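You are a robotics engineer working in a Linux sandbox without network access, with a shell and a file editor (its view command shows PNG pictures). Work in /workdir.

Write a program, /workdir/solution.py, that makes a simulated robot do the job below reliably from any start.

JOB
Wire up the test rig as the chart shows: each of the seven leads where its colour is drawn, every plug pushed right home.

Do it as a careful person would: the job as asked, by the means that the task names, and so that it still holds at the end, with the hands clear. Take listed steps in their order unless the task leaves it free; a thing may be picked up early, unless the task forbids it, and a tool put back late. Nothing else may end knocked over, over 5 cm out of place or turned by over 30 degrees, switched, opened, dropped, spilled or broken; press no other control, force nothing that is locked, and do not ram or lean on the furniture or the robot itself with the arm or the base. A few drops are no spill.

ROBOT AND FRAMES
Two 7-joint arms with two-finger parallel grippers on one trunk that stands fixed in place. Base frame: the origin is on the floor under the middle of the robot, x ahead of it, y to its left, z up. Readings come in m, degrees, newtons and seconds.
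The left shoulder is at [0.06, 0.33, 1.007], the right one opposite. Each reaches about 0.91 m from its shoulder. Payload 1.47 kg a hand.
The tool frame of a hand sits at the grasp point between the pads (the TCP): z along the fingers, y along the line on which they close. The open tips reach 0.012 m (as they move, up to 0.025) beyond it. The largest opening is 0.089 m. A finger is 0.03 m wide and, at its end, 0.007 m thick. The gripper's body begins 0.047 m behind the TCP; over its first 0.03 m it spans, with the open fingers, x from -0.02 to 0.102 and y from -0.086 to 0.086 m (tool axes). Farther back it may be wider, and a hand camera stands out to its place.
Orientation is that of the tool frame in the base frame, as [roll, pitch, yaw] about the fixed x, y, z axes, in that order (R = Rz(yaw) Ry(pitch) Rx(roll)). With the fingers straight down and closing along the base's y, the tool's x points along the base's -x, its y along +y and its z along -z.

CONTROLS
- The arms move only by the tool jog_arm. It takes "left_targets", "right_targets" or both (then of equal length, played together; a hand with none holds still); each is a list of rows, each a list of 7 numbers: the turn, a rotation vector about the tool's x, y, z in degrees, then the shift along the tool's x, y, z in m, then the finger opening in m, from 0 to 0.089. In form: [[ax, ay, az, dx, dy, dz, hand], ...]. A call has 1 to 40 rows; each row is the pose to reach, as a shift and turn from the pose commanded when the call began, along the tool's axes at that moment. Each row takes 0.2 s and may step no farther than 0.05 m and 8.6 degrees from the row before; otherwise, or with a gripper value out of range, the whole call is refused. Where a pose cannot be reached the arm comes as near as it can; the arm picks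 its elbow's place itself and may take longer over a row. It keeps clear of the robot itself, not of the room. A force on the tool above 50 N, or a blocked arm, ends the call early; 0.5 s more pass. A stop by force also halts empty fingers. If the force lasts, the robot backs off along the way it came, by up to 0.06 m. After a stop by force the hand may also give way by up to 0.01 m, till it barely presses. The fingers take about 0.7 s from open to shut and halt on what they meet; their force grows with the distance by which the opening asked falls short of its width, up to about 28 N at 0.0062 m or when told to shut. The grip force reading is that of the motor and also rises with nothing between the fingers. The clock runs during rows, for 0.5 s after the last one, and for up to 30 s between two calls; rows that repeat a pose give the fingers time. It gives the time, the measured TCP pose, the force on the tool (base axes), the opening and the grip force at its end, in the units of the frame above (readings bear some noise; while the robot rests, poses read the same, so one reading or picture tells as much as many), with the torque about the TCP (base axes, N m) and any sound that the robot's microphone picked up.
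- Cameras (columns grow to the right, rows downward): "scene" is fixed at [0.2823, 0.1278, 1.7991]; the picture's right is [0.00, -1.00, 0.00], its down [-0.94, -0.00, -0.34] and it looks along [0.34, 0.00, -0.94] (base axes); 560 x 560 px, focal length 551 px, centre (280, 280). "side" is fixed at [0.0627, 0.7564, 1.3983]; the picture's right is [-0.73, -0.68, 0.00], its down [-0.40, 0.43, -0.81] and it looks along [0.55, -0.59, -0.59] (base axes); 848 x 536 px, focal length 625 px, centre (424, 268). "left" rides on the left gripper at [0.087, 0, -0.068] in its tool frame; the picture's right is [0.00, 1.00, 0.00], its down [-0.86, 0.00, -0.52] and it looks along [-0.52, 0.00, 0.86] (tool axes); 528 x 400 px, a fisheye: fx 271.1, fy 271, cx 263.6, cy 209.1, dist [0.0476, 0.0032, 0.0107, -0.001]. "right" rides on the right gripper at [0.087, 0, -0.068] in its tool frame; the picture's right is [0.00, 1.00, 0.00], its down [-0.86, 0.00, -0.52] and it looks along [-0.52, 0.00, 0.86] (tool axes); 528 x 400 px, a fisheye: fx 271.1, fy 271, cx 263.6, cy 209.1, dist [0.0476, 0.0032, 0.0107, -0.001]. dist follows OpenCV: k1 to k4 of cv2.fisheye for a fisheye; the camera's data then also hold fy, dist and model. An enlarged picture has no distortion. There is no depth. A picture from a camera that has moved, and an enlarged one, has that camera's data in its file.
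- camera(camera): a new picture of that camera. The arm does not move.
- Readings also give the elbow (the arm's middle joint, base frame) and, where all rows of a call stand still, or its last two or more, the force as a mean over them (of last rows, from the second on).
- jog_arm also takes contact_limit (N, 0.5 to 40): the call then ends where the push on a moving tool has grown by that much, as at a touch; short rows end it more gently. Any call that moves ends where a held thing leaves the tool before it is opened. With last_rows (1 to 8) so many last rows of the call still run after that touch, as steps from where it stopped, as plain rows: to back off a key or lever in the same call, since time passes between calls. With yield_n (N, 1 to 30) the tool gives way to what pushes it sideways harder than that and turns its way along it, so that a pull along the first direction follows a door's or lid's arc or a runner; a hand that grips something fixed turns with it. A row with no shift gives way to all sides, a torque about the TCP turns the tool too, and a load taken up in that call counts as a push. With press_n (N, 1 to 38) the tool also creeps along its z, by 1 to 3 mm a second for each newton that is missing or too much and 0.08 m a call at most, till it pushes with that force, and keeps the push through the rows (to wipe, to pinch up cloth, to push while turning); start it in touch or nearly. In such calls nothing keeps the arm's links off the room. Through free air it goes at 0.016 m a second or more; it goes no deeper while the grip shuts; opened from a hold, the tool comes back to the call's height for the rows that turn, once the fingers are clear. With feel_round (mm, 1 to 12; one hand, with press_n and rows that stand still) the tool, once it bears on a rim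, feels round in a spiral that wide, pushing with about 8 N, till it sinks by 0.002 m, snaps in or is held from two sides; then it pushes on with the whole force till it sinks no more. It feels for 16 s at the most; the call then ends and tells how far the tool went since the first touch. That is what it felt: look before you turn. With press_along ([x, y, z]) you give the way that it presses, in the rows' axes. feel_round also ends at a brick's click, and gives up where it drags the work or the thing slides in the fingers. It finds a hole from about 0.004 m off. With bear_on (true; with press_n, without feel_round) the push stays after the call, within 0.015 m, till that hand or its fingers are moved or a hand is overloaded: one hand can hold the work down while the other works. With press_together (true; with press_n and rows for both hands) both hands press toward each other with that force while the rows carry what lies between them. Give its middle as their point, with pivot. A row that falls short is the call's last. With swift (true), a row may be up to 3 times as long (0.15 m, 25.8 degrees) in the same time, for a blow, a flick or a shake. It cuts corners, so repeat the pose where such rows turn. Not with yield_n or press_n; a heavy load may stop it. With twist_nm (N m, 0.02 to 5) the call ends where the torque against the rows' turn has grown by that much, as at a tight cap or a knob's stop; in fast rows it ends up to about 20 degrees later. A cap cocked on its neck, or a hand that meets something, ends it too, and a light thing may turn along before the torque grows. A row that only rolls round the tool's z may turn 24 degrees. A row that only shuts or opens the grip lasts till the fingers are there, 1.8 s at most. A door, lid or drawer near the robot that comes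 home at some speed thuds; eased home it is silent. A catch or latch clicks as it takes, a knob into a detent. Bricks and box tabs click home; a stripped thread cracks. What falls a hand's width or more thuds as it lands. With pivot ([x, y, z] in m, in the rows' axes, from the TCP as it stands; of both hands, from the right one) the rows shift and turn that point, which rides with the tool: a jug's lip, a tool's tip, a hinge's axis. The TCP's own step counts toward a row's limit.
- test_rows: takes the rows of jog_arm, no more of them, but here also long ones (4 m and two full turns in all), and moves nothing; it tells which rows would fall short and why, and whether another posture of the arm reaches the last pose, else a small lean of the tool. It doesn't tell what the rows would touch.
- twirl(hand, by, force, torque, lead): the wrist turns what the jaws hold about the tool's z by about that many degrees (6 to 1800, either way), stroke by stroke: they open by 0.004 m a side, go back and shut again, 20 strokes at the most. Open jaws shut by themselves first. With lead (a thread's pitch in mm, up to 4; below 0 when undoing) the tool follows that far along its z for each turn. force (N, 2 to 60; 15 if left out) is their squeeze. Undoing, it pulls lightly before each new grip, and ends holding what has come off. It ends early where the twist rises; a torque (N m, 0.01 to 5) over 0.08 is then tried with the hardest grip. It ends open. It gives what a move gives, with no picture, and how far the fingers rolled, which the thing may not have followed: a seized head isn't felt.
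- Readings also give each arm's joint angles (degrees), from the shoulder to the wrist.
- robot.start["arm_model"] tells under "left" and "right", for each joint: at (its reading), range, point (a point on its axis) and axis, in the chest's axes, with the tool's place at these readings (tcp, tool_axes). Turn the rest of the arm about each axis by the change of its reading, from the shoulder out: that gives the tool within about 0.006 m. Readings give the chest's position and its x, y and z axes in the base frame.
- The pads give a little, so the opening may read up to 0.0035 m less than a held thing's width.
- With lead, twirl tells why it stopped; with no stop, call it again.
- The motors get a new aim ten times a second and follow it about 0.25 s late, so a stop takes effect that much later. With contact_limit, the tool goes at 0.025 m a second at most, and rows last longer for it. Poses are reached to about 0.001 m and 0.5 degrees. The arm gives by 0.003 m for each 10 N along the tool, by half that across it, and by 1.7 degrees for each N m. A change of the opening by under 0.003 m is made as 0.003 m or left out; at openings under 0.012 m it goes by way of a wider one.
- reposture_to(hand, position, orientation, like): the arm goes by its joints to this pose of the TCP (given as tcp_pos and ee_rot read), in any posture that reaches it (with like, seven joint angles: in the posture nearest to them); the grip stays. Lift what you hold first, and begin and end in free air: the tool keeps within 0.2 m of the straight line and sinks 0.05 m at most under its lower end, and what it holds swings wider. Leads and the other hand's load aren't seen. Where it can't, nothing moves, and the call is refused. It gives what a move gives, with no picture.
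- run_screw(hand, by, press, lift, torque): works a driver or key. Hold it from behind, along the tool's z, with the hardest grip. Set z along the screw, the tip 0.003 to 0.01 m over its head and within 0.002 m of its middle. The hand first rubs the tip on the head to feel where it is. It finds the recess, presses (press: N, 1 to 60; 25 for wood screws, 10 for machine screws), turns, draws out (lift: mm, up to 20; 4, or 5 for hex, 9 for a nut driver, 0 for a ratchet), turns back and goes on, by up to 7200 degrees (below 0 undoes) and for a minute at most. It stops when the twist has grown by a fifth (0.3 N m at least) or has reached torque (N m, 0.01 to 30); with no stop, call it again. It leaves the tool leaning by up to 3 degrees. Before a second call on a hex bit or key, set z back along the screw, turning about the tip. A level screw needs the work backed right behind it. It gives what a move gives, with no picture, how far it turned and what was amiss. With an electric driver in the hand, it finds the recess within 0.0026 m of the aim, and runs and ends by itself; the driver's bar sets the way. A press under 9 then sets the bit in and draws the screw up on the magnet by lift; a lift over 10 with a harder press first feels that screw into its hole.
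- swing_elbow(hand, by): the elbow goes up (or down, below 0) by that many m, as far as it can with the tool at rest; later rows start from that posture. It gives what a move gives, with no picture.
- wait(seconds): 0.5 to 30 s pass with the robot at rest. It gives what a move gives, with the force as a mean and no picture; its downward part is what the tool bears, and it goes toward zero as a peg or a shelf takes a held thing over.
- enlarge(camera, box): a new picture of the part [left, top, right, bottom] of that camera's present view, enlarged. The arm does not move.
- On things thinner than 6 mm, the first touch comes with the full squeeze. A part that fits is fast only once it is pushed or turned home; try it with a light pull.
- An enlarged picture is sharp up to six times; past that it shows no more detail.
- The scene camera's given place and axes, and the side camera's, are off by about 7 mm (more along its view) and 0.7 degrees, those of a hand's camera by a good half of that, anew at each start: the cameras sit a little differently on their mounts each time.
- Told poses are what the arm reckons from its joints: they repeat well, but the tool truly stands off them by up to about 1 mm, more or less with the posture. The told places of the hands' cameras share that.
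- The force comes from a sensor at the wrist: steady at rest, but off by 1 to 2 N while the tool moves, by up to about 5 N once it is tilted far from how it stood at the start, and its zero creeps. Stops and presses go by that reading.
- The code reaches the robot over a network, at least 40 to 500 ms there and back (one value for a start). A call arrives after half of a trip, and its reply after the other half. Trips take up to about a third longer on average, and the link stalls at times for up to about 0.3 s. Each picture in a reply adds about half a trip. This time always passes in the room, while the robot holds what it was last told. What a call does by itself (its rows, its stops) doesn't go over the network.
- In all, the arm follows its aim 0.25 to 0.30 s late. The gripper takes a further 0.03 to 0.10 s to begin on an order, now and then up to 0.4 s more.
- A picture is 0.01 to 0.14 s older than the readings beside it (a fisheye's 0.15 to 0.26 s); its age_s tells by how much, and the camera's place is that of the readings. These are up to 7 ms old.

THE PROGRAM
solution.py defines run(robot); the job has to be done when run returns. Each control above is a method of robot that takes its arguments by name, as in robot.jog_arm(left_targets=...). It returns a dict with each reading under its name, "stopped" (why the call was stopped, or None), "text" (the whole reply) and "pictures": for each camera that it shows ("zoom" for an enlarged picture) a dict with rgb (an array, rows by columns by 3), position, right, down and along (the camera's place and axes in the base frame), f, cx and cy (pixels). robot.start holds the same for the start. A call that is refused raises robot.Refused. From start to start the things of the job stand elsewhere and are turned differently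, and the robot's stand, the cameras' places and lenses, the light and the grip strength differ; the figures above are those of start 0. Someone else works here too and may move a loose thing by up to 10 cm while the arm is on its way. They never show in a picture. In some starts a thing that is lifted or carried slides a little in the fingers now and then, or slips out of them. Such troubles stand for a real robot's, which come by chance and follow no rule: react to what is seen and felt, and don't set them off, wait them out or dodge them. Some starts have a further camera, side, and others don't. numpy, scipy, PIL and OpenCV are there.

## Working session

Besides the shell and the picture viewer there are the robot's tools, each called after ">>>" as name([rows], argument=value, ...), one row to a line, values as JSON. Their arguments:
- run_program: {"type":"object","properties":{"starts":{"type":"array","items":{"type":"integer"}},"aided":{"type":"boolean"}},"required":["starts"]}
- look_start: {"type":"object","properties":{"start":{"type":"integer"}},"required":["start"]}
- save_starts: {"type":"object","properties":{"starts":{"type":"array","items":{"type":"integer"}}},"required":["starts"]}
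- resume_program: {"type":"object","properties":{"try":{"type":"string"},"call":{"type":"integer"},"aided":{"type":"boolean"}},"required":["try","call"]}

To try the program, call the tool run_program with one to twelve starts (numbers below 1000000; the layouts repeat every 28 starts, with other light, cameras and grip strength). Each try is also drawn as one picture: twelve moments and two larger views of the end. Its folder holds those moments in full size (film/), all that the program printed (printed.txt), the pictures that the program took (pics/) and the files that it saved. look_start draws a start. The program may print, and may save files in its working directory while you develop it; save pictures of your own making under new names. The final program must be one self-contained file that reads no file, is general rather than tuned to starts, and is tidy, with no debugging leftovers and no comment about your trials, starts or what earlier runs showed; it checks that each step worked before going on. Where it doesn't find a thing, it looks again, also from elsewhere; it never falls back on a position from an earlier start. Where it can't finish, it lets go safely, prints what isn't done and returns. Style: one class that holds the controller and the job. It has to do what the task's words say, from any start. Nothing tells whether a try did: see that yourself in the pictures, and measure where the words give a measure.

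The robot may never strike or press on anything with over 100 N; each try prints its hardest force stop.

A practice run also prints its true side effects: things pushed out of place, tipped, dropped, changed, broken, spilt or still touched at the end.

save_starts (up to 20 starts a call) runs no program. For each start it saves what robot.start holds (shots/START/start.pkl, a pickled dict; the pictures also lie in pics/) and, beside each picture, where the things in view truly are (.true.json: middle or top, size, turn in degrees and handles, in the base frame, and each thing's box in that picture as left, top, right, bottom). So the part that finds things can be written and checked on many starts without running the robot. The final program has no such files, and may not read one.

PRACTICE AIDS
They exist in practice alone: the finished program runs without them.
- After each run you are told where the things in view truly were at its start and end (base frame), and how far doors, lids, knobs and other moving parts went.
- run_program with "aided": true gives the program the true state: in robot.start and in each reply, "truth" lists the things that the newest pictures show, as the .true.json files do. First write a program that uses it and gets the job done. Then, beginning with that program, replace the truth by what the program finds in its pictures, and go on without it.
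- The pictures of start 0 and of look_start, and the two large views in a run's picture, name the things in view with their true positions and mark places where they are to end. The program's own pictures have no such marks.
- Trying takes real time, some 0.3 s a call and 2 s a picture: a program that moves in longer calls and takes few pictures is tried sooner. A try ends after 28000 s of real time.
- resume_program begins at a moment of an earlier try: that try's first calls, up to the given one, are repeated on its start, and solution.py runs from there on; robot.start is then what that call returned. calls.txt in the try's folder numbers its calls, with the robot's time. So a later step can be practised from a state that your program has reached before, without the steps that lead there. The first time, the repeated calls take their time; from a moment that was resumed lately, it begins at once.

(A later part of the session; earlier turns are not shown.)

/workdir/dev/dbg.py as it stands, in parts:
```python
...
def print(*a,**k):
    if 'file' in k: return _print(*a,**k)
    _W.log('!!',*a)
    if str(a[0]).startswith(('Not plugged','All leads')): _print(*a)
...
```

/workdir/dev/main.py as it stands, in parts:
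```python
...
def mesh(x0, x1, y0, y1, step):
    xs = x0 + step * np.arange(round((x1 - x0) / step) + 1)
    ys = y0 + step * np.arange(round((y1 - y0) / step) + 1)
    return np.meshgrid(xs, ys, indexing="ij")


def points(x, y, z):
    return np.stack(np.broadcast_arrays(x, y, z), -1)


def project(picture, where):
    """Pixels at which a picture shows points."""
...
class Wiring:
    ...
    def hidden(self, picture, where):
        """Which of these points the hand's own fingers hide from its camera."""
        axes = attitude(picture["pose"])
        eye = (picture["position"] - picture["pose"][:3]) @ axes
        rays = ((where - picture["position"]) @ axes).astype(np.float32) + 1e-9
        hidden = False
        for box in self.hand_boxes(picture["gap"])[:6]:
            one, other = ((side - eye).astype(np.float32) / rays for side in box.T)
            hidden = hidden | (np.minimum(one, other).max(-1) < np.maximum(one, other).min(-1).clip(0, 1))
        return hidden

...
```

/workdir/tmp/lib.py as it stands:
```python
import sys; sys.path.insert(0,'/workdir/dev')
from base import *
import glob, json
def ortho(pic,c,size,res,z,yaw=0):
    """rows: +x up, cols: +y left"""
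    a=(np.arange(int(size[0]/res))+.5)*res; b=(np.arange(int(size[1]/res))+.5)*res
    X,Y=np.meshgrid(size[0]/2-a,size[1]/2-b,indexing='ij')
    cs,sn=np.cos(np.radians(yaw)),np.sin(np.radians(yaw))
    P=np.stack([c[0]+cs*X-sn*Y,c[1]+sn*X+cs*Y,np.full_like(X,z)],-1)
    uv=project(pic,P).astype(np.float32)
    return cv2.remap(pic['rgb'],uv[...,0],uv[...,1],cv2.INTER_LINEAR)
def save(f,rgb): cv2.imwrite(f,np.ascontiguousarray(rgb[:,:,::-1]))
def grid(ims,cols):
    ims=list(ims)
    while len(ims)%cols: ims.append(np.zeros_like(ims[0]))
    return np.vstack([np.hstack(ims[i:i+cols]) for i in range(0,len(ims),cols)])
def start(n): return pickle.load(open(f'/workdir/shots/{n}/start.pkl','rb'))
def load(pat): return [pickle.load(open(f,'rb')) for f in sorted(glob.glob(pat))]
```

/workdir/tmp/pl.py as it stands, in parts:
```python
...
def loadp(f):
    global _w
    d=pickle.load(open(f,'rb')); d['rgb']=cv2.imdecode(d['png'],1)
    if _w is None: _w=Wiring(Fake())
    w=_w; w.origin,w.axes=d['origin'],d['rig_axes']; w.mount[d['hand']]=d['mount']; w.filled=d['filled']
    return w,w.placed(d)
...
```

```bash
cd /workdir; sed -n 660,965p dev/main.py; cat dev/dbg.py
```

```text
        along, across = mesh(-length / 2 - 0.025, length / 2 + tip, -width / 2 - 0.015,
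                             width / 2 + 0.015, 0.002)
        forward, sideways = heading(yaw)
        spots = place + along[..., None] * forward + across[..., None] * sideways
        return (self.lookup(view, litter, spots) * ((along > -length / 2) | (abs(across) > 0.007))).mean()

    # ---------------------------------------------------------------- gripping

    @staticmethod
    def hand_yaw(hand, yaw):
        """The same direction as a yaw within the range of a hand."""
        return SIDE[hand] * ((SIDE[hand] * yaw + 70) % 360 - 70)

    @staticmethod
    def slant_pose(place, yaw, kind):
        """The pose in which a lying plug is gripped for pushing it in."""
        _, _, length, _, _, behind = PLUGS[kind]
        return np.array([*place + (length / 2 - behind) * heading(yaw)[0], yaw, SLANT - 90, 0])

    def fits(self, hand, pose, gap, table):
        """Whether the hand can come down into a pose."""
        return (self.in_reach(hand, pose) and self.in_reach(hand, raised(pose, 0.06))
                and self.clearance(raised(pose, 0.002), self.outline(gap), table) > 0)

    def rests_on(self, plug, litter, pose, gap):
        """How far above a pose the fingers would come to rest on litter, and how much they meet."""
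        spots = self.outline(gap, 4, 0.003) @ attitude(pose).T + pose[:3]
        depths = self.lookup(plug["view"], litter, spots) + plug["place"][2] - spots[:, 2]
        return max(depths.max(), 0), (depths > 0.001).sum()

    def free_stages(self, hand, kind):
        """All the places and yaws on the table at which the hand can grip a plug at a slant."""
        if (hand, kind) not in self.stages:
            side, found = SIDE[hand], []
            for x, y, yaw in product(np.arange(-0.124, 0.05, 0.012), np.arange(0.09, 0.42, 0.015),
                                     range(-15, 106, 15)):
                place, yaw = np.array([x, MIDDLE + side * y, 0]), side * yaw
                around = [place + along * heading(yaw)[0] + across * heading(yaw)[1]
                          for along in (-0.035, 0, 0.04) for across in (-0.018, 0.018)]
                if (not self.height(self.ground, *np.transpose(around)[:2]).any() and self.fits(
                        hand, self.slant_pose(place, yaw, kind), PLUGS[kind][0] + 0.018, self.solid)):
                    found.append((place, yaw))
            self.stages[hand, kind] = found
        return self.stages[hand, kind]

    def direct_grip(self, hand, plug, socket):
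        """The pose that grips a plug at a slant where it lies, or None if there is no room."""
        slant = self.slant_pose(plug["place"], self.hand_yaw(hand, plug["yaw"]), plug["kind"])
        gap = PLUGS[plug["kind"]][0] + 0.01
        onward = self.route(slant, raised(self.socket_pose(hand, socket), 0.05), gap)
        if (plug["place"][2] == 0 and plug["score"] > 0.9 and self.fits(hand, slant, gap, self.obstacles())
                and not self.rests_on(plug, self.litter(plug["view"], plug), slant, gap - 0.006)[1]
                and not self.rests_on(plug, self.litter(plug["view"], plug), slant, gap + 0.002)[1]
                and self.can_follow(hand, [raised(slant, 0.06), slant, *onward])):
            return slant
        return None

    def steep_grips(self, hand, plug):
        """Costs, poses and openings with which the hand can take a plug from above."""
        width, thickness = PLUGS[plug["kind"]][:2]
        forward, sideways = heading(plug["yaw"])
        table, litter, grips = self.obstacles(), self.litter(plug["view"], plug), []
        for flip, (lean, ahead), roll, shift, (room, aside) in product(
                (0, 180), ((-35, 0.002), (-20, 0.007), (-8, 0.013), (8, 0.017), (20, 0.021), (32, 0.024)),
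                (0, -12, 12, -22, 22), (0, 0.007, -0.007), ((0.01, 0), (0.01, 0.0025), (0.01, -0.0025), (0.005, 0))):
            yaw, gap = self.hand_yaw(hand, plug["yaw"] + flip), width + room
            place = plug["place"] + shift * forward + aside * sideways - ahead * heading(yaw)[0]
            pose = np.array([*place, yaw, lean, roll])
            pose[2] -= (self.outline(gap) @ attitude(pose)[2]).min()
            height, amount = self.rests_on(plug, litter, pose, gap)
            if height < thickness * 0.42 + 0.001 and self.fits(hand, pose, gap, table):
                caught = self.rests_on(plug, litter, pose, width + 0.003)[1]
                grips.append((flip / 120 + abs(lean + 15) / 80 + abs(roll) / 8 + abs(shift) * 70
                              + abs(aside) * 100 + (0.01 - room) * 100 + height * 200
                              + np.sqrt(amount + caught) / 5, pose, gap))
        return sorted(grips, key=lambda grip: grip[0])

    def plan_shifts(self, hand, plug, wide, tether):
        """Ways to take a plug from above and to lay it on a free place, with their costs."""
        kind, stages, plans = plug["kind"], [], []
        litter = self.litter(wide, plug)
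        litter[(wide["maps"][plug["colour"]] > 0.5) & (litter < 0.01)] *= 0.3
        for place, yaw in self.free_stages(hand, kind):
            turn, way = wrapped(yaw - plug["yaw"]), place - plug["place"]
            tail = place - 0.05 * heading(yaw)[0]
            stages.append((abs(turn) / 90 + np.linalg.norm(way) * 4 + max(-way @ heading(yaw)[0], 0) * 8
                           + 5000 * self.clutter(wide, litter, place, yaw, kind)
                           + 0.4 * ramp(place[0], -0.105, -0.125)
                           + 15 * max(np.linalg.norm(tail - tether) - 0.24, 0), place, yaw, turn))
        stages.sort(key=lambda stage: stage[0])
        table = self.obstacles()
        for (cost, grip, gap), (more, place, yaw, turn) in product(self.steep_grips(hand, plug)[:20],
                                                                   stages[:40]):
            spin = Rotation.from_euler("z", turn, degrees=True)
            put = np.array([*place + spin.apply(grip[:3] - plug["place"]), grip[3] + turn, *grip[4:]])
            slant = self.slant_pose(place, yaw, kind)
            if self.fits(hand, put, gap, table) and self.fits(hand, slant, gap, table):
                caged = abs(put[3] - yaw) < 1 and grip[5] == 0
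                plans.append(dict(cost=cost + more + (not caged), plug=plug, grip=grip, gap=gap, put=put,
                                  yaw=yaw, slant=slant if caged else None))
        return plans

    def choose_shift(self, hand, plugs, wide, socket, tether):
        """The best of these plans that the arm can follow, or None."""
        plans = sorted((plan for plug in plugs for plan in self.plan_shifts(hand, plug, wide, tether)),
                       key=lambda plan: plan["cost"] + 8 * SIDE[hand] * plan["plug"]["place"][1])
        above = raised(self.socket_pose(hand, socket), 0.05)
        for plan in plans[:4] + plans[4::max(len(plans) // 12, 1)]:
            grip, put, slant = plan["grip"], plan["put"], plan["slant"]
            way = [raised(grip, 0.06), grip, raised(put, 0.04), put]
            if slant is not None:
                way += [slant, *self.route(slant, above, plan["gap"])]
            if self.can_follow(hand, way):
                return plan
        return None

    def shift(self, hand, plan):
        """Carries a plug to a free place; the hand stays round it if it can tip to a slant there."""
        width, thickness = PLUGS[plan["plug"]["kind"]][:2]
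        grip, put, slant = plan["grip"], plan["put"], plan["slant"]
        self.travel(hand, raised(grip, 0.022), plan["gap"])
        met = self.touch_down(hand, grip)
        if met > thickness - 0.003:
            raise RuntimeError("something lies under the fingers")
        if self.fingers(hand, 0) < 0.0025:
            raise RuntimeError("the fingers shut on nothing")
        lead_in = raised(put, 0.02 + met) - [*0.03 * heading(plan["yaw"])[0], 0, 0, 0]
        lift = max(0.025 - self.clearance(pose, self.outline(width), self.obstacles()) + pose[2]
                   for pose in np.linspace(grip, lead_in, 15))
        self.go(hand, *[raised(pose, lift - pose[2]) for pose in (grip, lead_in)], lead_in,
                raised(put, 0.012 + met), step=0.03)
        put = raised(put, self.touch_down(hand, put) + 0.001)
        if slant is None:
            self.fingers(hand, width + 0.012)
            self.go(hand, raised(put, 0.05))
            return
        self.fingers(hand, width + 0.005)
        upright = [np.array([*put[:2], 0.002, put[3], 0, 0])] if put[4] > 0 else []
        self.go(hand, put, *upright, raised(slant, HOVER))

    def nudge(self, hand, plug):
        """Drags a plug that no finger fits beside into the open, with the shut fingers on its back."""
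        kind, place = plug["kind"], plug["place"]
        forward, sideways = heading(plug["yaw"])
        table, litter, drags = self.obstacles(), self.litter(plug["view"], plug), []
        body = np.array([along * forward + across * sideways
                         for along in (-0.012, 0.012, 0.028) for across in (-0.002, 0.002)])
        ways = []
        for angle in range(-120, 121, 20):
            way = 0.035 * heading(plug["yaw"] + angle)[0]
            x, y, _ = (place + body[:, None] + np.linspace(0.3 * way, way, 5)).T
            if (self.height(self.ground, x, y) <= place[2]).all() and (self.height(self.ground, x, y) >= 0).all():
                x, y, _ = (place + way + body[:, None] + 0.02 * np.array([sideways, -sideways])).T
                ways.append((abs(angle) / 150 + 3 * (self.height(self.ground, x, y) > 0).mean()
                             + 1000 * self.clutter(plug["view"], litter, place + way, plug["yaw"], kind), way))
        for (cost, way), turn, lean, roll, aside in product(ways, (0, 90, 180, 270), (-20, 20),
                                                            (0, -15, 15), (0, 0.003, -0.003)):
            pose = np.array([0, 0, 0, self.hand_yaw(hand, plug["yaw"] + turn), lean, roll])
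            spots = self.outline(0) @ attitude(pose).T
            lowest = spots[spots[:, 2] < spots[:, 2].min() + 0.0005].mean(0)
            pose[:3] = place + aside * sideways + PLUGS[kind][1] * UP - lowest
            end = pose + [*way, 0, 0, 0]
            if self.fits(hand, pose, 0, table) and self.fits(hand, end, 0, table):
                drags.append((cost + turn % 180 / 200 + abs(roll) / 40 + abs(aside) * 60, pose, end))
        for _, pose, end in sorted(drags, key=lambda drag: drag[0])[:30:3]:
            if self.can_follow(hand, [raised(pose, 0.06), pose, end]):
                self.travel(hand, raised(pose, 0.02), 0)
                met = self.touch_down(hand, pose, -0.005)
                self.call("jog_arm", **self.rows(hand, self.steps(hand, [raised(end, met)], 0.004, 7)),
                          press_n=3, press_along=(-attitude(pose)[2]).tolist())
                self.go(hand, raised(self.pose(hand), 0.05))
                return
        raise RuntimeError(f"the {plug['colour']} plug cannot be reached")

    def close_on(self, hand, slant, colour, kind):
        """Shuts the fingers on the plug between them; tells whether it now sits right in them.

        A light pinch first presses the plug flat on the table.
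        """
        width, _, length, _, _, behind = PLUGS[kind]
        forward, sideways = heading(slant[3])
        middle = slant[:3] + (behind - length / 2) * forward
        view = self.view(self.photograph(hand, middle + 0.008 * forward, 0.05), middle, 0.05, 0.0005)
        yaws = [round(slant[3]) + flip + more for flip in (0, 180) for more in range(-12, 13, 4)]
        plugs = [plug for plug in self.detect(view, colour, [kind], yaws)
                 if abs((plug["place"] - middle) @ sideways) < 0.006 and plug["score"] > 0.6]
        if not plugs or abs(plugs[0]["yaw"] - slant[3]) > 90:
            return False
        slant = slant + [*(plugs[0]["place"] - middle) @ forward * forward, 0, 0, 0]
        if not self.fits(hand, slant, width, self.obstacles()):
            return False
        moves = [(HOVER, self.gap[hand])] * 2 + [(HOVER, width - 0.001)] * 2
        moves += [(height, width - 0.001) for height in (0.002, 0.0005, -0.001, -0.001)] + [(-0.001, 0)] * 2
        self.gap[hand] = 0
        self.call("jog_arm", **self.rows(hand, [raised(slant, height) for height, _ in moves],
                                         [gap for _, gap in moves]))
        return abs(self.state[hand + "_finger_gap"] - width) < 0.0016 and self.pose(hand)[2] < 0.004

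    def grip_plug(self, hand, colour, kinds, socket, tether):
        """Ends with the plug for a socket gripped at a slant; first moves it if it lies badly."""
        kind = SOCKETS[socket][3]
        width = PLUGS[kind][0]
        for _ in range(5):
            wide, plugs = self.find_plugs(hand, colour, kinds, kind)
            plugs.sort(key=lambda plug: SIDE[hand] * plug["place"][1])
            slants = (self.direct_grip(hand, plug, socket) for plug in plugs)
            slant = next((pose for pose in slants if pose is not None), None)
            if slant is not None:
                self.travel(hand, raised(slant, 0.022), width + 0.01)
                if self.touch_down(hand, slant, HOVER) > HOVER + 0.002:
                    raise RuntimeError("something lies under the fingers")
            elif plan := self.choose_shift(hand, plugs, wide, socket, tether):
                self.shift(hand, plan)
                slant = plan["slant"]
            else:
                self.nudge(hand, plugs[-1])
            if slant is not None:
                if self.close_on(hand, slant, colour, kind):
                    return
                self.let_go(hand)
        raise RuntimeError(f"the {colour} plug could not be gripped")

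    def let_go(self, hand):
        self.fingers(hand, max(self.state[hand + "_finger_gap"], 0.012) + 0.008)
        self.move(hand, raised(self.pose(hand), 0.05))

    # ---------------------------------------------------------------- plugging in

    def socket_pose(self, hand, name, play=0.0):
        """The pose in which the tip of a plug touches a socket, with the heel that far off its back."""
        _, thickness, _, tip, _, behind = PLUGS[SOCKETS[name][3]]
        heel = self.sockets[name] + [thickness / 2 - play, self.drift[hand], tip + behind]
        return np.array([*heel, 0, SLANT, 0])

    def press(self, hand, rows, **options):
        """Pushes the gripped plug straight down; tells whether it snapped home."""
        reply = self.call("jog_arm", **{hand + "_targets": [[0, 0, 0, 0, 0, 0, 0]] * rows},
                          press_along=(-attitude(self.pose(hand))[2]).tolist(), **options)
        return "snap" in reply["text"]

    def push_in(self, hand, socket):
        """Carries the gripped plug to its socket and pushes it home; tells whether it got there."""
        width, _, _, tip, _, _ = PLUGS[SOCKETS[socket][3]]
        mouth = self.socket_pose(hand, socket, self.pose(hand)[2])
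        self.go(hand, *self.route(self.pose(hand), raised(mouth, 0.03), width, 0.06), step=0.03)
        for spiral in (4, 7, 10):
            self.go(hand, raised(mouth, 0.005), step=0.008)
            if self.press(hand, 3, press_n=24, feel_round=spiral):
                break
            if mouth[2] - self.pose(hand)[2] > 0.3 * tip:
                if self.press(hand, 8, press_n=26):
                    break
                self.fingers(hand, width + 0.002)
                self.move(hand, np.array([*mouth[:2], self.pose(hand)[2], *mouth[3:]]))
                self.fingers(hand, 0)
                if self.press(hand, 8, press_n=26):
                    break
            self.go(hand, raised(self.pose(hand), mouth[2] + 0.005 - self.pose(hand)[2]), step=0.005)
        else:
            return False
        self.filled.add(socket)
        self.drift[hand] += 0.5 * (self.pose(hand)[1] - mouth[1])
        self.fingers(hand, width + 0.007)
        pose = self.pose(hand)
        away = pose - [*0.035 * attitude(pose)[:, 2], 0, 0, 0]
        self.go(hand, away, away + [-0.03, 0, 0.06, 0, 0, 0], step=0.02)
        return True

    def put_back(self, hand, slant):
        """Lays the gripped plug down where it was taken up."""
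        lead_in = raised(slant, 0.03) - [*0.02 * heading(slant[3])[0], 0, 0, 0]
        self.go(hand, *self.route(self.pose(hand), lead_in, 0.02, 0.06), raised(slant, 0.015), step=0.03)
        self.touch_down(hand, slant)

    def connect(self, hand, colour, sockets, socket):
        """Fills a socket, in a few attempts."""
        kinds = sorted({SOCKETS[name][3] for name in sockets if name not in self.filled})
        tether = self.sockets[next((name for name in sockets if name in self.filled), socket)]
        for _ in range(4):
            try:
                self.grip_plug(hand, colour, kinds, socket, tether)
                slant = self.pose(hand)
                if self.push_in(hand, socket):
                    return
                self.put_back(hand, slant)
                print(f"{colour} to {socket}: the plug did not go in")
            except (RuntimeError, self.robot.Refused) as trouble:
                print(f"{colour} to {socket}: {trouble}")
            self.let_go(hand)
            if socket in self.filled:
                return

    def run(self):
        self.survey()
        for hand in SIDE:
            for colour, owner, sockets in LEADS:
                for socket in sockets:
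                    if owner == hand:
                        self.connect(hand, colour, sockets, socket)
            self.travel(hand, self.rest_pose(hand))
        missing = [name for name in SOCKETS if name not in self.filled]
        print("Not plugged in: " + ", ".join(missing) if missing else "All leads are plugged in.")


def run(robot):
    Wiring(robot).run()


import time as _time, pickle as _pickle, traceback as _tb, sys as _sys
def _callers(n=8):
    f=_sys._getframe(2); out=[]
    while f and len(out)<n: out.append(f.f_code.co_name); f=f.f_back
    return out
class Dbg(Wiring):
    def __init__(s, robot):
        s.f=open('log.txt','w'); s.n=0; s.k=0; s.t0=_time.time(); s.tag='survey'
        super().__init__(robot)
    def log(s,*a):
        with np.printoptions(precision=4,suppress=True,linewidth=200): print(*a,file=s.f,flush=True)
    def call(s,name,**kw):
        who=[f for f in _callers() if f not in('move','go','call','travel')][:2]
        try: r=super().call(name,**kw)
        except Exception as e: s.log('  REFUSED',name,who,e); raise
        s.n+=1
        h=kw.get('hand') or kw.get('camera') or ('left' if 'left_targets' in kw else 'right')
        if name in('camera','enlarge') or h not in SIDE:
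            s.truth=r.get('truth'); return r
        p=s.pose(h)
        extra=[l for l in r['text'].split('\n') if not l.startswith(('clock','left_','right_','chest','left joints','right joints'))]
        s.log(f"  {s.n} t={r.get('clock'):.0f} {'<'.join(who)} {h[0]} [{p[0]*1e3:.1f} {p[1]*1e3:.1f} {p[2]*1e3:.1f} | {p[3]:.0f} {p[4]:.1f} {p[5]:.0f}] F={s.state[h+'_wrist_force']} gap={s.state[h+'_finger_gap']*1e3:.1f} q={[round(x) for x in s.state[h+'_joint angles']]}",*[e[:170] for e in extra])
        return r
    def can_follow(s,hand,way):
        ok=super().can_follow(hand,way); s.n+=1
        if not ok: s.log('  cannot follow',way[-1])
        return ok
    def photograph(s,hand,about=None,radius=None,tag=None):
        p=super().photograph(hand,about,radius); s.k+=1
        tag=tag or _callers()[0]
        d={k:v for k,v in p.items() if k!='rgb'}
        d.update(origin=s.origin,rig_axes=s.axes,mount=s.mount[hand],about=about,job=s.tag,filled=set(s.filled),truth=getattr(s,'truth',None),png=cv2.imencode('.png',p['rgb'])[1])
        _pickle.dump(d,open(f'p{s.k:03d}_{tag}.pkl','wb')); s.log(f'  pic {s.k} {tag}')
        return p
    def survey(s):
        super().survey(); s.log('RIG',s.origin,np.degrees(np.arctan2(s.axes[1,0],s.axes[0,0])),s.mount)
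    def detect(s,*a):
        r=super().detect(*a)
        s.log('  detect',*[f"({p['place'][0]*1e3:.0f},{p['place'][1]*1e3:.0f},{p['place'][2]*1e3:.0f} {p['yaw']} {p['kind'][:3]} {p['score']:.2f})" for p in r]); return r
    def choose_shift(s,*a):
        r=super().choose_shift(*a); s.log('  plan',r and (round(r['cost'],2),r['grip'],r['gap'],r['put'],r['slant'] is not None)); return r
    def close_on(s,*a):
        r=super().close_on(*a)
        if not r: s.log('!! close_on failed')
        return r
    def connect(s,hand,colour,sockets,socket):
        s.tag=(colour,socket); s.log('==',colour,socket,'call',s.n,'real',round(_time.time()-s.t0))
        _pickle.dump({k:v for k,v in s.__dict__.items() if k in('origin','axes','mount','gap','drift','filled','joints','n','k','sockets','lens')},open(f'state_{s.n:04d}.pkl','wb'))
        super().connect(hand,colour,sockets,socket)
    def press(s,hand,rows,**kw):
        if kw.get('feel_round')==4 or kw.get('feel_round')==7:
            p=s.pose(hand); s.photograph(hand,p[:3]+attitude(p)@[0.017,0,0.016],0.055,tag='hover')
        return super().press(hand,rows,**kw)
_print=print
def print(*a,**k):
    if 'file' in k: return _print(*a,**k)
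    _W.log('!!',*a)
    if str(a[0]).startswith(('Not plugged','All leads')): _print(*a)
def run(robot):
    global _W
    _W=w=Dbg(robot)
    try: w.run()
    except Exception: w.log(_tb.format_exc()); _print(_tb.format_exc()[-300:])
    w.log('END real',round(_time.time()-w.t0))
```

```bash
cd /workdir; cat tmp/t11.py tmp/pl.py tmp/lg.sh tmp/mk.py; ls runs
```

```text
from pl import *
ims=[]
for f in ['runs/012_start0/p012_find_plug.pkl',sorted(glob.glob('runs/012_start1/p*find*'))[1]]:
    w,p=loadp(f); d=pickle.load(open(f,'rb')); d['rgb']=p['rgb']
    v=w.view(d,[-0.03,0.1],0.06,0.001); x,y=v['x'],v['y']
    rgb=sample(p,points(x,y,0.008)); s=shades(rgb); s-=np.median(s[:,90:].reshape(-1,3),0)
    R=lambda a:cv2.resize(view(a),(300,300),interpolation=cv2.INTER_NEAREST)
    ims+=[R(rgb.astype(np.uint8)),R(cv2.applyColorMap((ramp(s[...,2]-s[...,1],-0.4,0.4)*255).astype(np.uint8),cv2.COLORMAP_TURBO)[...,::-1]),R(cv2.applyColorMap((ramp(s[...,0],-1.6,0.4)*255).astype(np.uint8),cv2.COLORMAP_TURBO)[...,::-1]),R(np.repeat((v['maps']['black']*255).astype(np.uint8)[...,None],3,2))]
    print(p['position'],[(q['place'],q['score']) for q in w.detect(v,'black',['banana'],range(0,360,10))])
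save('tmp/a.png',grid(ims,4))
import sys; sys.path.insert(0,'/workdir/dev'); sys.path.insert(0,'/workdir/tmp')
import pickle,glob,cv2,numpy as np
import main as W
from main import *
from lib import save,grid,start
class Fake:
    def __init__(s,n=0): s.start=start(n)
    class Refused(Exception): pass
_w=None
def loadp(f):
    global _w
    d=pickle.load(open(f,'rb')); d['rgb']=cv2.imdecode(d['png'],1)
    if _w is None: _w=Wiring(Fake())
    w=_w; w.origin,w.axes=d['origin'],d['rig_axes']; w.mount[d['hand']]=d['mount']; w.filled=d['filled']
    return w,w.placed(d)
def view(a):
    """x up, y left"""
    return np.ascontiguousarray(a[::-1,::-1])
def truths(w,d):
    out=[]
    for t in d.get('truth') or []:
        if 'plug' in t['name']:
            out.append((t['name'].split()[0],(np.array(t['centre'])-w.origin)@w.axes,t['yaw']+90,t['tilt'],t['size']))
    return out
#!/bin/bash
# lg.sh file [from to]
sed -e 's/ q=\[[^]]*\]//' -e 's/stopped in row [0-9]* ([a-z]* hand): //' -e 's/; the commanded pose.*//' -e 's/; the comm.*//' -e 's/the [a-z]* tool went since the first touch/went/' -e 's/the force on the tool changed by as much as was asked.*/TOUCH/' -e 's/it sank and bears again, or is held from two sides/SANK/' "$1" | sed -n "${2:-1},${3:-\$}p" | cut -c1-${W:-200}
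import sys,glob,pickle,cv2,numpy as np
# usage: mk.py out size cols files...
out,size,cols=sys.argv[1],int(sys.argv[2]),int(sys.argv[3])
ims=[]
for f in sys.argv[4:]:
    d=pickle.load(open(f,'rb')); im=cv2.imdecode(d['png'],1)[:,:,::-1]
    h,w=im.shape[:2]; s=size/max(h,w); im=cv2.resize(im,(int(w*s),int(h*s)),interpolation=cv2.INTER_AREA)
    c=np.zeros((size,size,3),np.uint8); c[:im.shape[0],:im.shape[1]]=im
    cv2.putText(c,f.split('/')[-2][-6:]+' '+f.split('/')[-1][:-4],(3,14),0,0.45,(0,255,0),1)
    ims.append(c)
while len(ims)%cols: ims.append(np.zeros_like(ims[0]))
cv2.imwrite(out,np.vstack([np.hstack(ims[i:i+cols]) for i in range(0,len(ims),cols)]))
003_start0
004_start0
005_start0
006_start0
007_start0
008_start0
009_start0
010_start1
010_start2
010_start3
010_start4
011_start1
012_start0
012_start1
012_start2
012_start4
013_start2
014_start2
```

```bash
cd /workdir; cat > tmp/t12.py <<'E'
from pl import *
f='runs/012_start0/p012_find_plug.pkl'
w,p=loadp(f); d=pickle.load(open(f,'rb')); d['rgb']=p['rgb']
print(d['pose'],d['gap'],p['position'],p['rgb'].shape)
x,y=mesh(-0.2,0.25,-0.05,0.45,0.002)
where=points(x,y,0.008)
h=w.hidden(p,where)
px=project(p,where[h]).astype(int)
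im=p['rgb'].copy()
for u,v in px:
    if 0<=u<im.shape[1] and 0<=v<im.shape[0]: im[v,u]=(0,255,0)
u,v=project(p,np.array([-0.03,0.08,0.008])).astype(int); cv2.circle(im,(u,v),12,(255,0,255),1)
save('tmp/a.png',cv2.resize(im,None,fx=1.6,fy=1.6))
E
PYTHONPATH=tmp python tmp/t12.py
```

```text
Traceback (most recent call last):
  File "/workdir/tmp/t12.py", line 1, in <module>
    from pl import *
  File "/workdir/tmp/pl.py", line 2, in <module>
    import pickle,glob,cv2,numpy as np
ModuleNotFoundError: No module named 'cv2'
```

```bash
cd /workdir; echo $PYTHONPATH; python tmp/t12.py
```

```text
[  0.0637   0.2619   0.2101  40.0178 -18.0002  -0.2853] 0.0888 [0.0129 0.2143 0.3266] (400, 528, 3)
```

View /workdir/tmp/a.png

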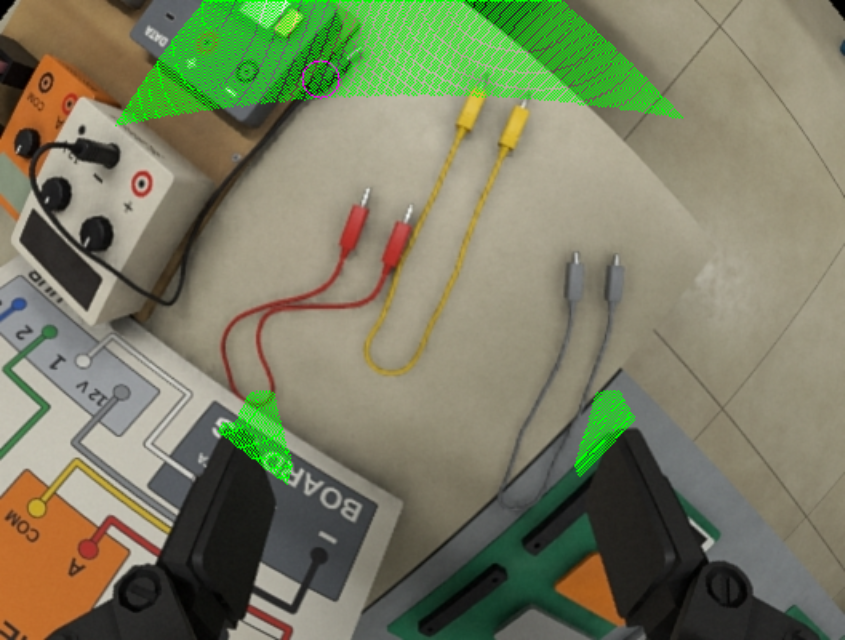

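```bash
cd /workdir; python - <<'E'
s=open('dev/main.py').read()
old="""            hidden = hidden | (np.minimum(one, other).max(-1) < np.maximum(one, other).min(-1).clip(0, 1))
"""
new="""            enter, leave = np.minimum(one, other).max(-1), np.maximum(one, other).min(-1)
            hidden = hidden | (np.maximum(enter, 0) < np.minimum(leave, 1))
"""
assert old in s
s=s.replace(old,new)
open('dev/main.py','w').write(s)
E
python tmp/t11.py; cat dev/main.py dev/dbg.py > solution.py
```

```text
[0.0129 0.2143 0.3266] [(array([-0.04 ,  0.082,  0.   ]), np.float64(0.9295175075531006))]
[0.0126 0.2228 0.3348] [(array([-0.016,  0.08 ,  0.   ]), np.float64(0.9493811726570129))]
```

>>> run_program(starts=[0,1,2,4], aided=true)

```text
start 0: the program ran to its end; ended at 2762 s after 1257 calls; force stops 1, the hardest at 62 N; side effects: none; picture: runs/015_start0/film.png
truly, at the start (base frame, m): black lead middle [0.658, 0.296, 0.753]; black plug middle [0.53, 0.311, 0.756], turned -89.0 degrees; black plug middle [0.531, 0.277, 0.756], turned -89.0 degrees; red lead middle [0.707, 0.357, 0.753]; red plug middle [0.59, 0.383, 0.756], turned -72.0 degrees; red plug middle [0.601, 0.351, 0.756], turned -72.0 degrees; yellow lead middle [0.596, 0.415, 0.753]; yellow plug middle [0.468, 0.393, 0.756], turned -73.0 degrees; yellow plug middle [0.478, 0.36, 0.756], turned -73.0 degrees; grey lead middle [0.625, 0.576, 0.753]; grey plug middle [0.506, 0.529, 0.756], turned -51.0 degrees; grey plug middle [0.527, 0.503, 0.756], turned -51.0 degrees; white lead middle [0.702, -0.17, 0.754]; white plug middle [0.592, -0.111, 0.754], turned -106.0 degrees; white plug middle [0.582, -0.139, 0.754], turned -111.0 degrees; blue lead middle [0.716, -0.179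, 0.754]
truly, at the end (base frame, m): black lead middle [0.664, 0.239, 0.84]; black plug middle [0.667, 0.193, 0.829], turned 179.0 degrees; black plug middle [0.567, 0.225, 0.795], turned -90.0 degrees; red lead middle [0.684, 0.207, 0.853]; red plug middle [0.667, 0.107, 0.803], turned -179.0 degrees; red plug middle [0.667, 0.228, 0.829], turned -89.0 degrees; yellow lead middle [0.663, 0.159, 0.86]; yellow plug middle [0.628, 0.102, 0.776], turned -90.0 degrees; yellow plug middle [0.567, 0.182, 0.795], turned -89.0 degrees; grey lead middle [0.664, 0.258, 0.808]; grey plug middle [0.506, 0.357, 0.756], turned -110.0 degrees; grey plug middle [0.668, 0.158, 0.83], turned -89.0 degrees; white lead middle [0.621, 0.069, 0.86]; white plug middle [0.543, 0.024, 0.794], turned -90.0 degrees; white plug middle [0.567, 0.138, 0.797], turned -92.0 degrees; blue lead middle [0.645, -0.093, 0.799]
Not plugged in: jig DATA, hub 12V, meter COM, pink phone, purple phone

start 1: the program ran to its end; ended at 2112 s after 1126 calls; force stops 1, the hardest at 50 N; side effects: none; picture: runs/015_start1/film.png
truly, at the start (base frame, m): black lead middle [0.607, 0.377, 0.753]; black plug middle [0.479, 0.355, 0.756], turned -73.0 degrees; black plug middle [0.489, 0.323, 0.756], turned -73.0 degrees; red lead middle [0.678, 0.469, 0.754]; red plug middle [0.549, 0.458, 0.756], turned -79.0 degrees; red plug middle [0.556, 0.425, 0.756], turned -78.0 degrees; yellow lead middle [0.572, 0.465, 0.753]; yellow plug middle [0.443, 0.46, 0.756], turned -80.0 degrees; yellow plug middle [0.448, 0.427, 0.756], turned -80.0 degrees; grey lead middle [0.695, 0.613, 0.753]; grey plug middle [0.57, 0.6, 0.756], turned -76.0 degrees; grey plug middle [0.578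, 0.567, 0.756], turned -76.0 degrees; white lead middle [0.594, -0.075, 0.752]; white plug middle [0.47, -0.055, 0.754], turned -91.0 degrees; white plug middle [0.469, -0.089, 0.754], turned -91.0 degrees; blue lead middle [0.616, -0.158, 0.752]
truly, at the end (base frame, m): black lead middle [0.596, 0.297, 0.828]; black plug middle [0.517, 0.275, 0.795], turned -90.0 degrees; black plug middle [0.487, 0.325, 0.759], turned -95.0 degrees; red lead middle [0.644, 0.258, 0.855]; red plug middle [0.617, 0.278, 0.829], turned -90.0 degrees; red plug middle [0.617, 0.157, 0.803], turned 1.0 degrees; yellow lead middle [0.544, 0.327, 0.793]; yellow plug middle [0.417, 0.437, 0.756], turned -129.0 degrees; yellow plug middle [0.517, 0.232, 0.795], turned -89.0 degrees; grey lead middle [0.589, 0.23, 0.837]; grey plug middle [0.488, 0.115, 0.791], turned -75.0 degrees; grey plug middle [0.617, 0.208, 0.83], turned -90.0 degrees; white lead middle [0.465, -0.157, 0.757]; white plug middle [0.495, -0.067, 0.76], turned -69.0 degrees; white plug middle [0.421, -0.041, 0.754], turned 33.0 degrees; blue lead middle [0.612, 0.004, 0.863]
Not plugged in: jig DATA, hub 12V, hub 1, supply -, meter COM

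start 2: the program ran to its end; ended at 1703 s after 811 calls; force stops 0; side effects: none; picture: runs/015_start2/film.png
truly, at the start (base frame, m): black lead middle [0.762, 0.334, 0.754]; black plug middle [0.634, 0.315, 0.756], turned -74.0 degrees; black plug middle [0.644, 0.282, 0.756], turned -74.0 degrees; red lead middle [0.664, 0.348, 0.757]; red plug middle [0.538, 0.371, 0.756], turned -95.0 degrees; red plug middle [0.535, 0.337, 0.756], turned -95.0 degrees; yellow lead middle [0.741, 0.401, 0.753]; yellow plug middle [0.621, 0.45, 0.756], turned -104.0 degrees; yellow plug middle [0.613, 0.417, 0.756], turned -104.0 degrees; grey lead middle [0.745, 0.547, 0.753]; grey plug middle [0.62, 0.531, 0.756], turned -75.0 degrees; grey plug middle [0.629, 0.498, 0.756], turned -75.0 degrees; white lead middle [0.731, -0.154, 0.752]; white plug middle [0.622, -0.091, 0.754], turned -112.0 degrees; white plug middle [0.609, -0.123, 0.754], turned -112.0 degrees; blue lead middle [0.641, -0.09, 0.759]
truly, at the end (base frame, m): black lead middle [0.688, 0.257, 0.799]; black plug middle [0.661, 0.171, 0.777], turned -54.0 degrees; black plug middle [0.617, 0.225, 0.795], turned -90.0 degrees; red lead middle [0.731, 0.261, 0.813]; red plug middle [0.717, 0.228, 0.829], turned -180.0 degrees; red plug middle [0.731, 0.15, 0.827], turned -12.0 degrees; yellow lead middle [0.665, 0.283, 0.793]; yellow plug middle [0.618, 0.438, 0.756], turned 172.0 degrees; yellow plug middle [0.608, 0.154, 0.796], turned -103.0 degrees; grey lead middle [0.658, 0.192, 0.832]; grey plug middle [0.607, 0.052, 0.792], turned -37.0 degrees; grey plug middle [0.717, 0.158, 0.83], turned -88.0 degrees; white lead middle [0.675, -0.16, 0.752]; white plug middle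 [0.619, -0.085, 0.754], turned -100.0 degrees; white plug middle [0.533, -0.11, 0.754], turned -118.0 degrees; blue lead middle [0.682, -0.077, 0.805]
Not plugged in: jig +, jig DATA, hub 12V, hub 1, supply -, meter A, meter COM, pink phone, purple phone

start 4: the program ran to its end; ended at 2537 s after 1161 calls; force stops 0; side effects: none; picture: runs/015_start4/film.png
truly, at the start (base frame, m): black lead middle [0.599, 0.291, 0.753]; black plug middle [0.477, 0.327, 0.756], turned -103.0 degrees; black plug middle [0.469, 0.294, 0.756], turned -103.0 degrees; red lead middle [0.502, 0.312, 0.755]; red plug middle [0.375, 0.312, 0.756], turned -84.0 degrees; red plug middle [0.378, 0.278, 0.756], turned -84.0 degrees; yellow lead middle [0.605, 0.389, 0.753]; yellow plug middle [0.493, 0.455, 0.756], turned -113.0 degrees; yellow plug middle [0.48, 0.423, 0.756], turned -113.0 degrees; grey lead middle [0.61, 0.474, 0.753]; grey plug middle [0.502, 0.539, 0.756], turned -113.0 degrees; grey plug middle [0.488, 0.507, 0.756], turned -113.0 degrees; white lead middle [0.475, -0.077, 0.759]; white plug middle [0.343, -0.087, 0.754], turned -76.0 degrees; white plug middle [0.367, -0.104, 0.754], turned -77.0 degrees; blue lead middle [0.558, -0.213, 0.752]
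truly, at the end (base frame, m): black lead middle [0.556, 0.21, 0.828]; black plug middle [0.467, 0.225, 0.795], turned -90.0 degrees; black plug middle [0.541, 0.221, 0.828], turned 90.0 degrees; red lead middle [0.63, 0.169, 0.877]; red plug middle [0.567, 0.107, 0.803], turned -180.0 degrees; red plug middle [0.567, 0.228, 0.829], turned -90.0 degrees; yellow lead middle [0.519, 0.273, 0.819]; yellow plug middle [0.493, 0.438, 0.756], turned 147.0 degrees; yellow plug middle [0.467, 0.182, 0.795], turned -90.0 degrees; grey lead middle [0.495, 0.188, 0.846]; grey plug middle [0.471, 0.048, 0.791], turned -24.0 degrees; grey plug middle [0.566, 0.158, 0.831], turned -91.0 degrees; white lead middle [0.49, -0.019, 0.824]; white plug middle [0.413, -0.112, 0.764], turned -32.0 degrees; white plug middle [0.468, 0.119, 0.794], turned -143.0 degrees; blue lead middle [0.565, -0.042, 0.861]
Not plugged in: jig DATA, hub 12V, hub 1, supply -, meter COM, purple phone
```

```bash
cd /workdir; for s in 0 1 2 4; do echo "#### $s"; grep -n -E '^(==|!!|END)' runs/015_start$s/log.txt | cut -c1-150; done
```

```text
#### 0
20:== black jig - call 25 real 64
38:!! close_on failed
65:== black supply - call 66 real 177
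89:== red supply + call 88 real 264
106:!! close_on failed
132:== red meter A call 127 real 401
149:!! close_on failed
175:== yellow jig + call 166 real 535
199:== yellow meter COM call 188 real 616
246:!! yellow to meter COM: the left hand did not arrive (out of reach)
259:!! yellow to meter COM: the yellow plug cannot be reached
272:!! yellow to meter COM: the yellow plug cannot be reached
285:!! yellow to meter COM: the yellow plug cannot be reached
288:== grey supply 12V call 268 real 826
312:== grey hub 12V call 290 real 920
343:!! close_on failed
362:!! close_on failed
381:!! close_on failed
400:!! close_on failed
403:!! grey to hub 12V: the grey plug could not be gripped
422:!! close_on failed
441:!! close_on failed
460:!! close_on failed
479:!! close_on failed
498:!! close_on failed
501:!! grey to hub 12V: the grey plug could not be gripped
520:!! close_on failed
539:!! close_on failed
558:!! close_on failed
577:!! close_on failed
596:!! close_on failed
599:!! grey to hub 12V: the grey plug could not be gripped
618:!! close_on failed
637:!! close_on failed
656:!! close_on failed
675:!! close_on failed
694:!! close_on failed
697:!! grey to hub 12V: the grey plug could not be gripped
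701:== green hub 2 call 636 real 1983
718:!! close_on failed
752:!! green to hub 2: the right hand did not arrive (out of reach)
775:!! close_on failed
795:!! close_on failed
815:!! close_on failed
835:!! close_on failed
852:!! green to hub 2: the green plug could not be gripped
871:!! close_on failed
909:!! green to hub 2: the right hand did not arrive (out of reach)
932:!! close_on failed
972:== green purple phone call 887 real 2957
980:!! green to purple phone: the green plug cannot be reached
990:!! green to purple phone: the green plug cannot be reached
1000:!! green to purple phone: the green plug cannot be reached
1010:!! green to purple phone: the green plug cannot be reached
1013:== blue hub 3 call 919 real 3029
1024:!! blue to hub 3: the fingers shut on nothing
1037:!! blue to hub 3: the fingers shut on nothing
1071:== blue pink phone call 974 real 3228
1079:!! blue to pink phone: the blue plug cannot be reached
1089:!! blue to pink phone: the blue plug cannot be reached
1099:!! blue to pink phone: the blue plug cannot be reached
1109:!! blue to pink phone: the blue plug cannot be reached
1112:== white hub 1 call 1006 real 3296
1129:!! close_on failed
1155:== white jig DATA call 1045 real 3436
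1186:!! close_on failed
1205:!! close_on failed
1224:!! close_on failed
1243:!! close_on failed
1246:!! white to jig DATA: the white plug could not be gripped
1265:!! close_on failed
1284:!! close_on failed
1303:!! close_on failed
1322:!! close_on failed
1352:!! white to jig DATA: the right hand did not arrive (out of reach)
1368:!! white to jig DATA: the white plug cannot be reached
1387:!! white to jig DATA: the white plug cannot be reached
1391:!! Not plugged in: jig DATA, hub 12V, meter COM, pink phone, purple phone
1392:END real 3998
#### 1
22:== black jig - call 28 real 61
40:== black supply - call 45 real 111
48:!! black to supply -: the black plug cannot be reached
58:!! black to supply -: the black plug cannot be reached
68:!! black to supply -: the black plug cannot be reached
78:!! black to supply -: the black plug cannot be reached
81:== red supply + call 77 real 158
98:!! close_on failed
124:== red meter A call 116 real 272
148:== yellow jig + call 138 real 354
166:== yellow meter COM call 155 real 409
237:!! yellow to meter COM: the yellow plug could not be gripped
310:!! yellow to meter COM: the yellow plug could not be gripped
383:!! yellow to meter COM: the yellow plug could not be gripped
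456:!! yellow to meter COM: the yellow plug could not be gripped
459:== grey supply 12V call 443 real 1209
483:== grey hub 12V call 465 real 1295
554:!! grey to hub 12V: the grey plug could not be gripped
575:!! grey to hub 12V: the left hand did not arrive (out of reach)
614:!! grey to hub 12V: no loose grey plug was found
653:!! grey to hub 12V: no loose grey plug was found
657:== green hub 2 call 633 real 1782
681:== green purple phone call 655 real 1863
705:== blue hub 3 call 677 real 1961
730:== blue pink phone call 700 real 2077
749:!! blue to pink phone: the right hand did not arrive (out of reach)
769:== white hub 1 call 736 real 2228
797:!! white to hub 1: the right hand did not arrive (out of reach)
833:!! white to hub 1: no loose white plug was found
869:!! white to hub 1: no loose white plug was found
908:!! white to hub 1: no loose white plug was found
911:== white jig DATA call 872 real 2651
928:!! close_on failed
941:!! close_on failed
954:!! close_on failed
967:!! close_on failed
980:!! close_on failed
983:!! white to jig DATA: the white plug could not be gripped
996:!! close_on failed
1009:!! close_on failed
1022:!! close_on failed
1035:!! close_on failed
1048:!! close_on failed
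1051:!! white to jig DATA: the white plug could not be gripped
1064:!! close_on failed
1077:!! close_on failed
1090:!! close_on failed
1103:!! close_on failed
1116:!! close_on failed
1119:!! white to jig DATA: the white plug could not be gripped
1132:!! close_on failed
1145:!! close_on failed
1158:!! close_on failed
1171:!! close_on failed
1184:!! close_on failed
1187:!! white to jig DATA: the white plug could not be gripped
1191:!! Not plugged in: jig DATA, hub 12V, hub 1, supply -, meter COM
1192:END real 3207
#### 2
24:== black jig - call 28 real 62
48:== black supply - call 50 real 153
65:!! close_on failed
87:!! black to supply -: the left hand did not arrive (out of reach)
97:!! black to supply -: the black plug cannot be reached
107:!! black to supply -: the black plug cannot be reached
117:!! black to supply -: the black plug cannot be reached
120:== red supply + call 111 real 399
144:== red meter A call 133 real 502
158:!! red to meter A: the red plug cannot be reached
174:!! red to meter A: the red plug cannot be reached
190:!! red to meter A: the red plug cannot be reached
206:!! red to meter A: the red plug cannot be reached
209:== yellow jig + call 189 real 623
228:!! yellow to jig +: the left hand did not arrive (out of reach)
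238:!! yellow to jig +: the yellow plug cannot be reached
248:!! yellow to jig +: the yellow plug cannot be reached
258:!! yellow to jig +: the yellow plug cannot be reached
261:== yellow meter COM call 232 real 746
269:!! yellow to meter COM: the yellow plug cannot be reached
279:!! yellow to meter COM: the yellow plug cannot be reached
289:!! yellow to meter COM: the yellow plug cannot be reached
299:!! yellow to meter COM: the yellow plug cannot be reached
302:== grey supply 12V call 264 real 814
326:== grey hub 12V call 286 real 893
359:!! grey to hub 12V: the left hand did not arrive (out of reach)
392:!! grey to hub 12V: no loose grey plug was found
425:!! grey to hub 12V: no loose grey plug was found
458:!! grey to hub 12V: no loose grey plug was found
462:== green hub 2 call 416 real 1265
479:!! close_on failed
500:!! green to hub 2: the right hand did not arrive (out of reach)
529:== green purple phone call 477 real 1502
537:!! green to purple phone: the green plug cannot be reached
547:!! green to purple phone: the green plug cannot be reached
557:!! green to purple phone: the green plug cannot be reached
567:!! green to purple phone: the green plug cannot be reached
570:== blue hub 3 call 509 real 1588
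587:!! close_on failed
606:!! close_on failed
625:!! close_on failed
651:== blue pink phone call 582 real 1877
668:!! close_on failed
689:!! blue to pink phone: the right hand did not arrive (out of reach)
711:!! blue to pink phone: the blue plug cannot be reached
733:!! blue to pink phone: the blue plug cannot be reached
755:!! blue to pink phone: the blue plug cannot be reached
758:== white hub 1 call 678 real 2185
769:!! white to hub 1: the fingers shut on nothing
782:!! white to hub 1: the fingers shut on nothing
818:!! white to hub 1: no loose white plug was found
843:!! white to hub 1: the fingers shut on nothing
846:== white jig DATA call 761 real 2431
863:!! close_on failed
873:!! white to jig DATA: the white plug cannot be reached
883:!! white to jig DATA: the white plug cannot be reached
893:!! white to jig DATA: the white plug cannot be reached
903:!! white to jig DATA: the white plug cannot be reached
907:!! Not plugged in: jig +, jig DATA, hub 12V, hub 1, supply -, meter A, meter COM, pink phone, purple phone
908:END real 2576
#### 4
24:== black jig - call 31 real 70
48:== black supply - call 53 real 154
76:!! black to supply -: the left hand did not arrive (out of reach)
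100:!! black to supply -: no loose black plug was found
128:!! black to supply -: no loose black plug was found
153:!! black to supply -: no loose black plug was found
156:== red supply + call 155 real 441
180:== red meter A call 177 real 524
190:!! red to meter A: the left hand did not arrive (out of reach)
202:!! red to meter A: the left hand did not arrive (out of reach)
229:== yellow jig + call 222 real 645
253:== yellow meter COM call 244 real 727
261:!! yellow to meter COM: the yellow plug cannot be reached
271:!! yellow to meter COM: the yellow plug cannot be reached
281:!! yellow to meter COM: the yellow plug cannot be reached
291:!! yellow to meter COM: the yellow plug cannot be reached
294:== grey supply 12V call 276 real 795
326:== grey hub 12V call 307 real 904
362:!! grey to hub 12V: the left hand did not arrive (out of reach)
402:!! grey to hub 12V: no loose grey plug was found
442:!! grey to hub 12V: no loose grey plug was found
481:!! grey to hub 12V: no loose grey plug was found
485:== green hub 2 call 461 real 1358
509:== green purple phone call 483 real 1455
517:!! green to purple phone: the green plug cannot be reached
527:!! green to purple phone: the green plug cannot be reached
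537:!! green to purple phone: the green plug cannot be reached
547:!! green to purple phone: the green plug cannot be reached
550:== blue hub 3 call 515 real 1546
574:== blue pink phone call 537 real 1645
592:!! close_on failed
620:!! blue to pink phone: the right hand did not arrive (out of reach)
623:== white hub 1 call 581 real 1858
640:!! close_on failed
659:!! close_on failed
678:!! close_on failed
697:!! close_on failed
710:!! close_on failed
713:!! white to hub 1: the white plug could not be gripped
726:!! close_on failed
739:!! close_on failed
752:!! close_on failed
765:!! close_on failed
778:!! close_on failed
781:!! white to hub 1: the white plug could not be gripped
794:!! close_on failed
807:!! close_on failed
820:!! close_on failed
833:!! close_on failed
846:!! close_on failed
849:!! white to hub 1: the white plug could not be gripped
862:!! close_on failed
875:!! close_on failed
888:!! close_on failed
901:!! close_on failed
914:!! close_on failed
917:!! white to hub 1: the white plug could not be gripped
920:== white jig DATA call 849 real 2672
940:!! close_on failed
969:!! close_on failed
998:!! close_on failed
1020:!! close_on failed
1036:!! close_on failed
1039:!! white to jig DATA: the white plug could not be gripped
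1055:!! close_on failed
1071:!! close_on failed
1087:!! close_on failed
1118:!! white to jig DATA: the white plug cannot be reached
1134:!! close_on failed
1150:!! close_on failed
1166:!! close_on failed
1182:!! close_on failed
1198:!! close_on failed
1201:!! white to jig DATA: the white plug could not be gripped
1226:!! close_on failed
1239:!! close_on failed
1254:!! white to jig DATA: the right hand did not arrive (out of reach)
1258:!! Not plugged in: jig DATA, hub 12V, hub 1, supply -, meter COM, purple phone
1259:END real 3460
```

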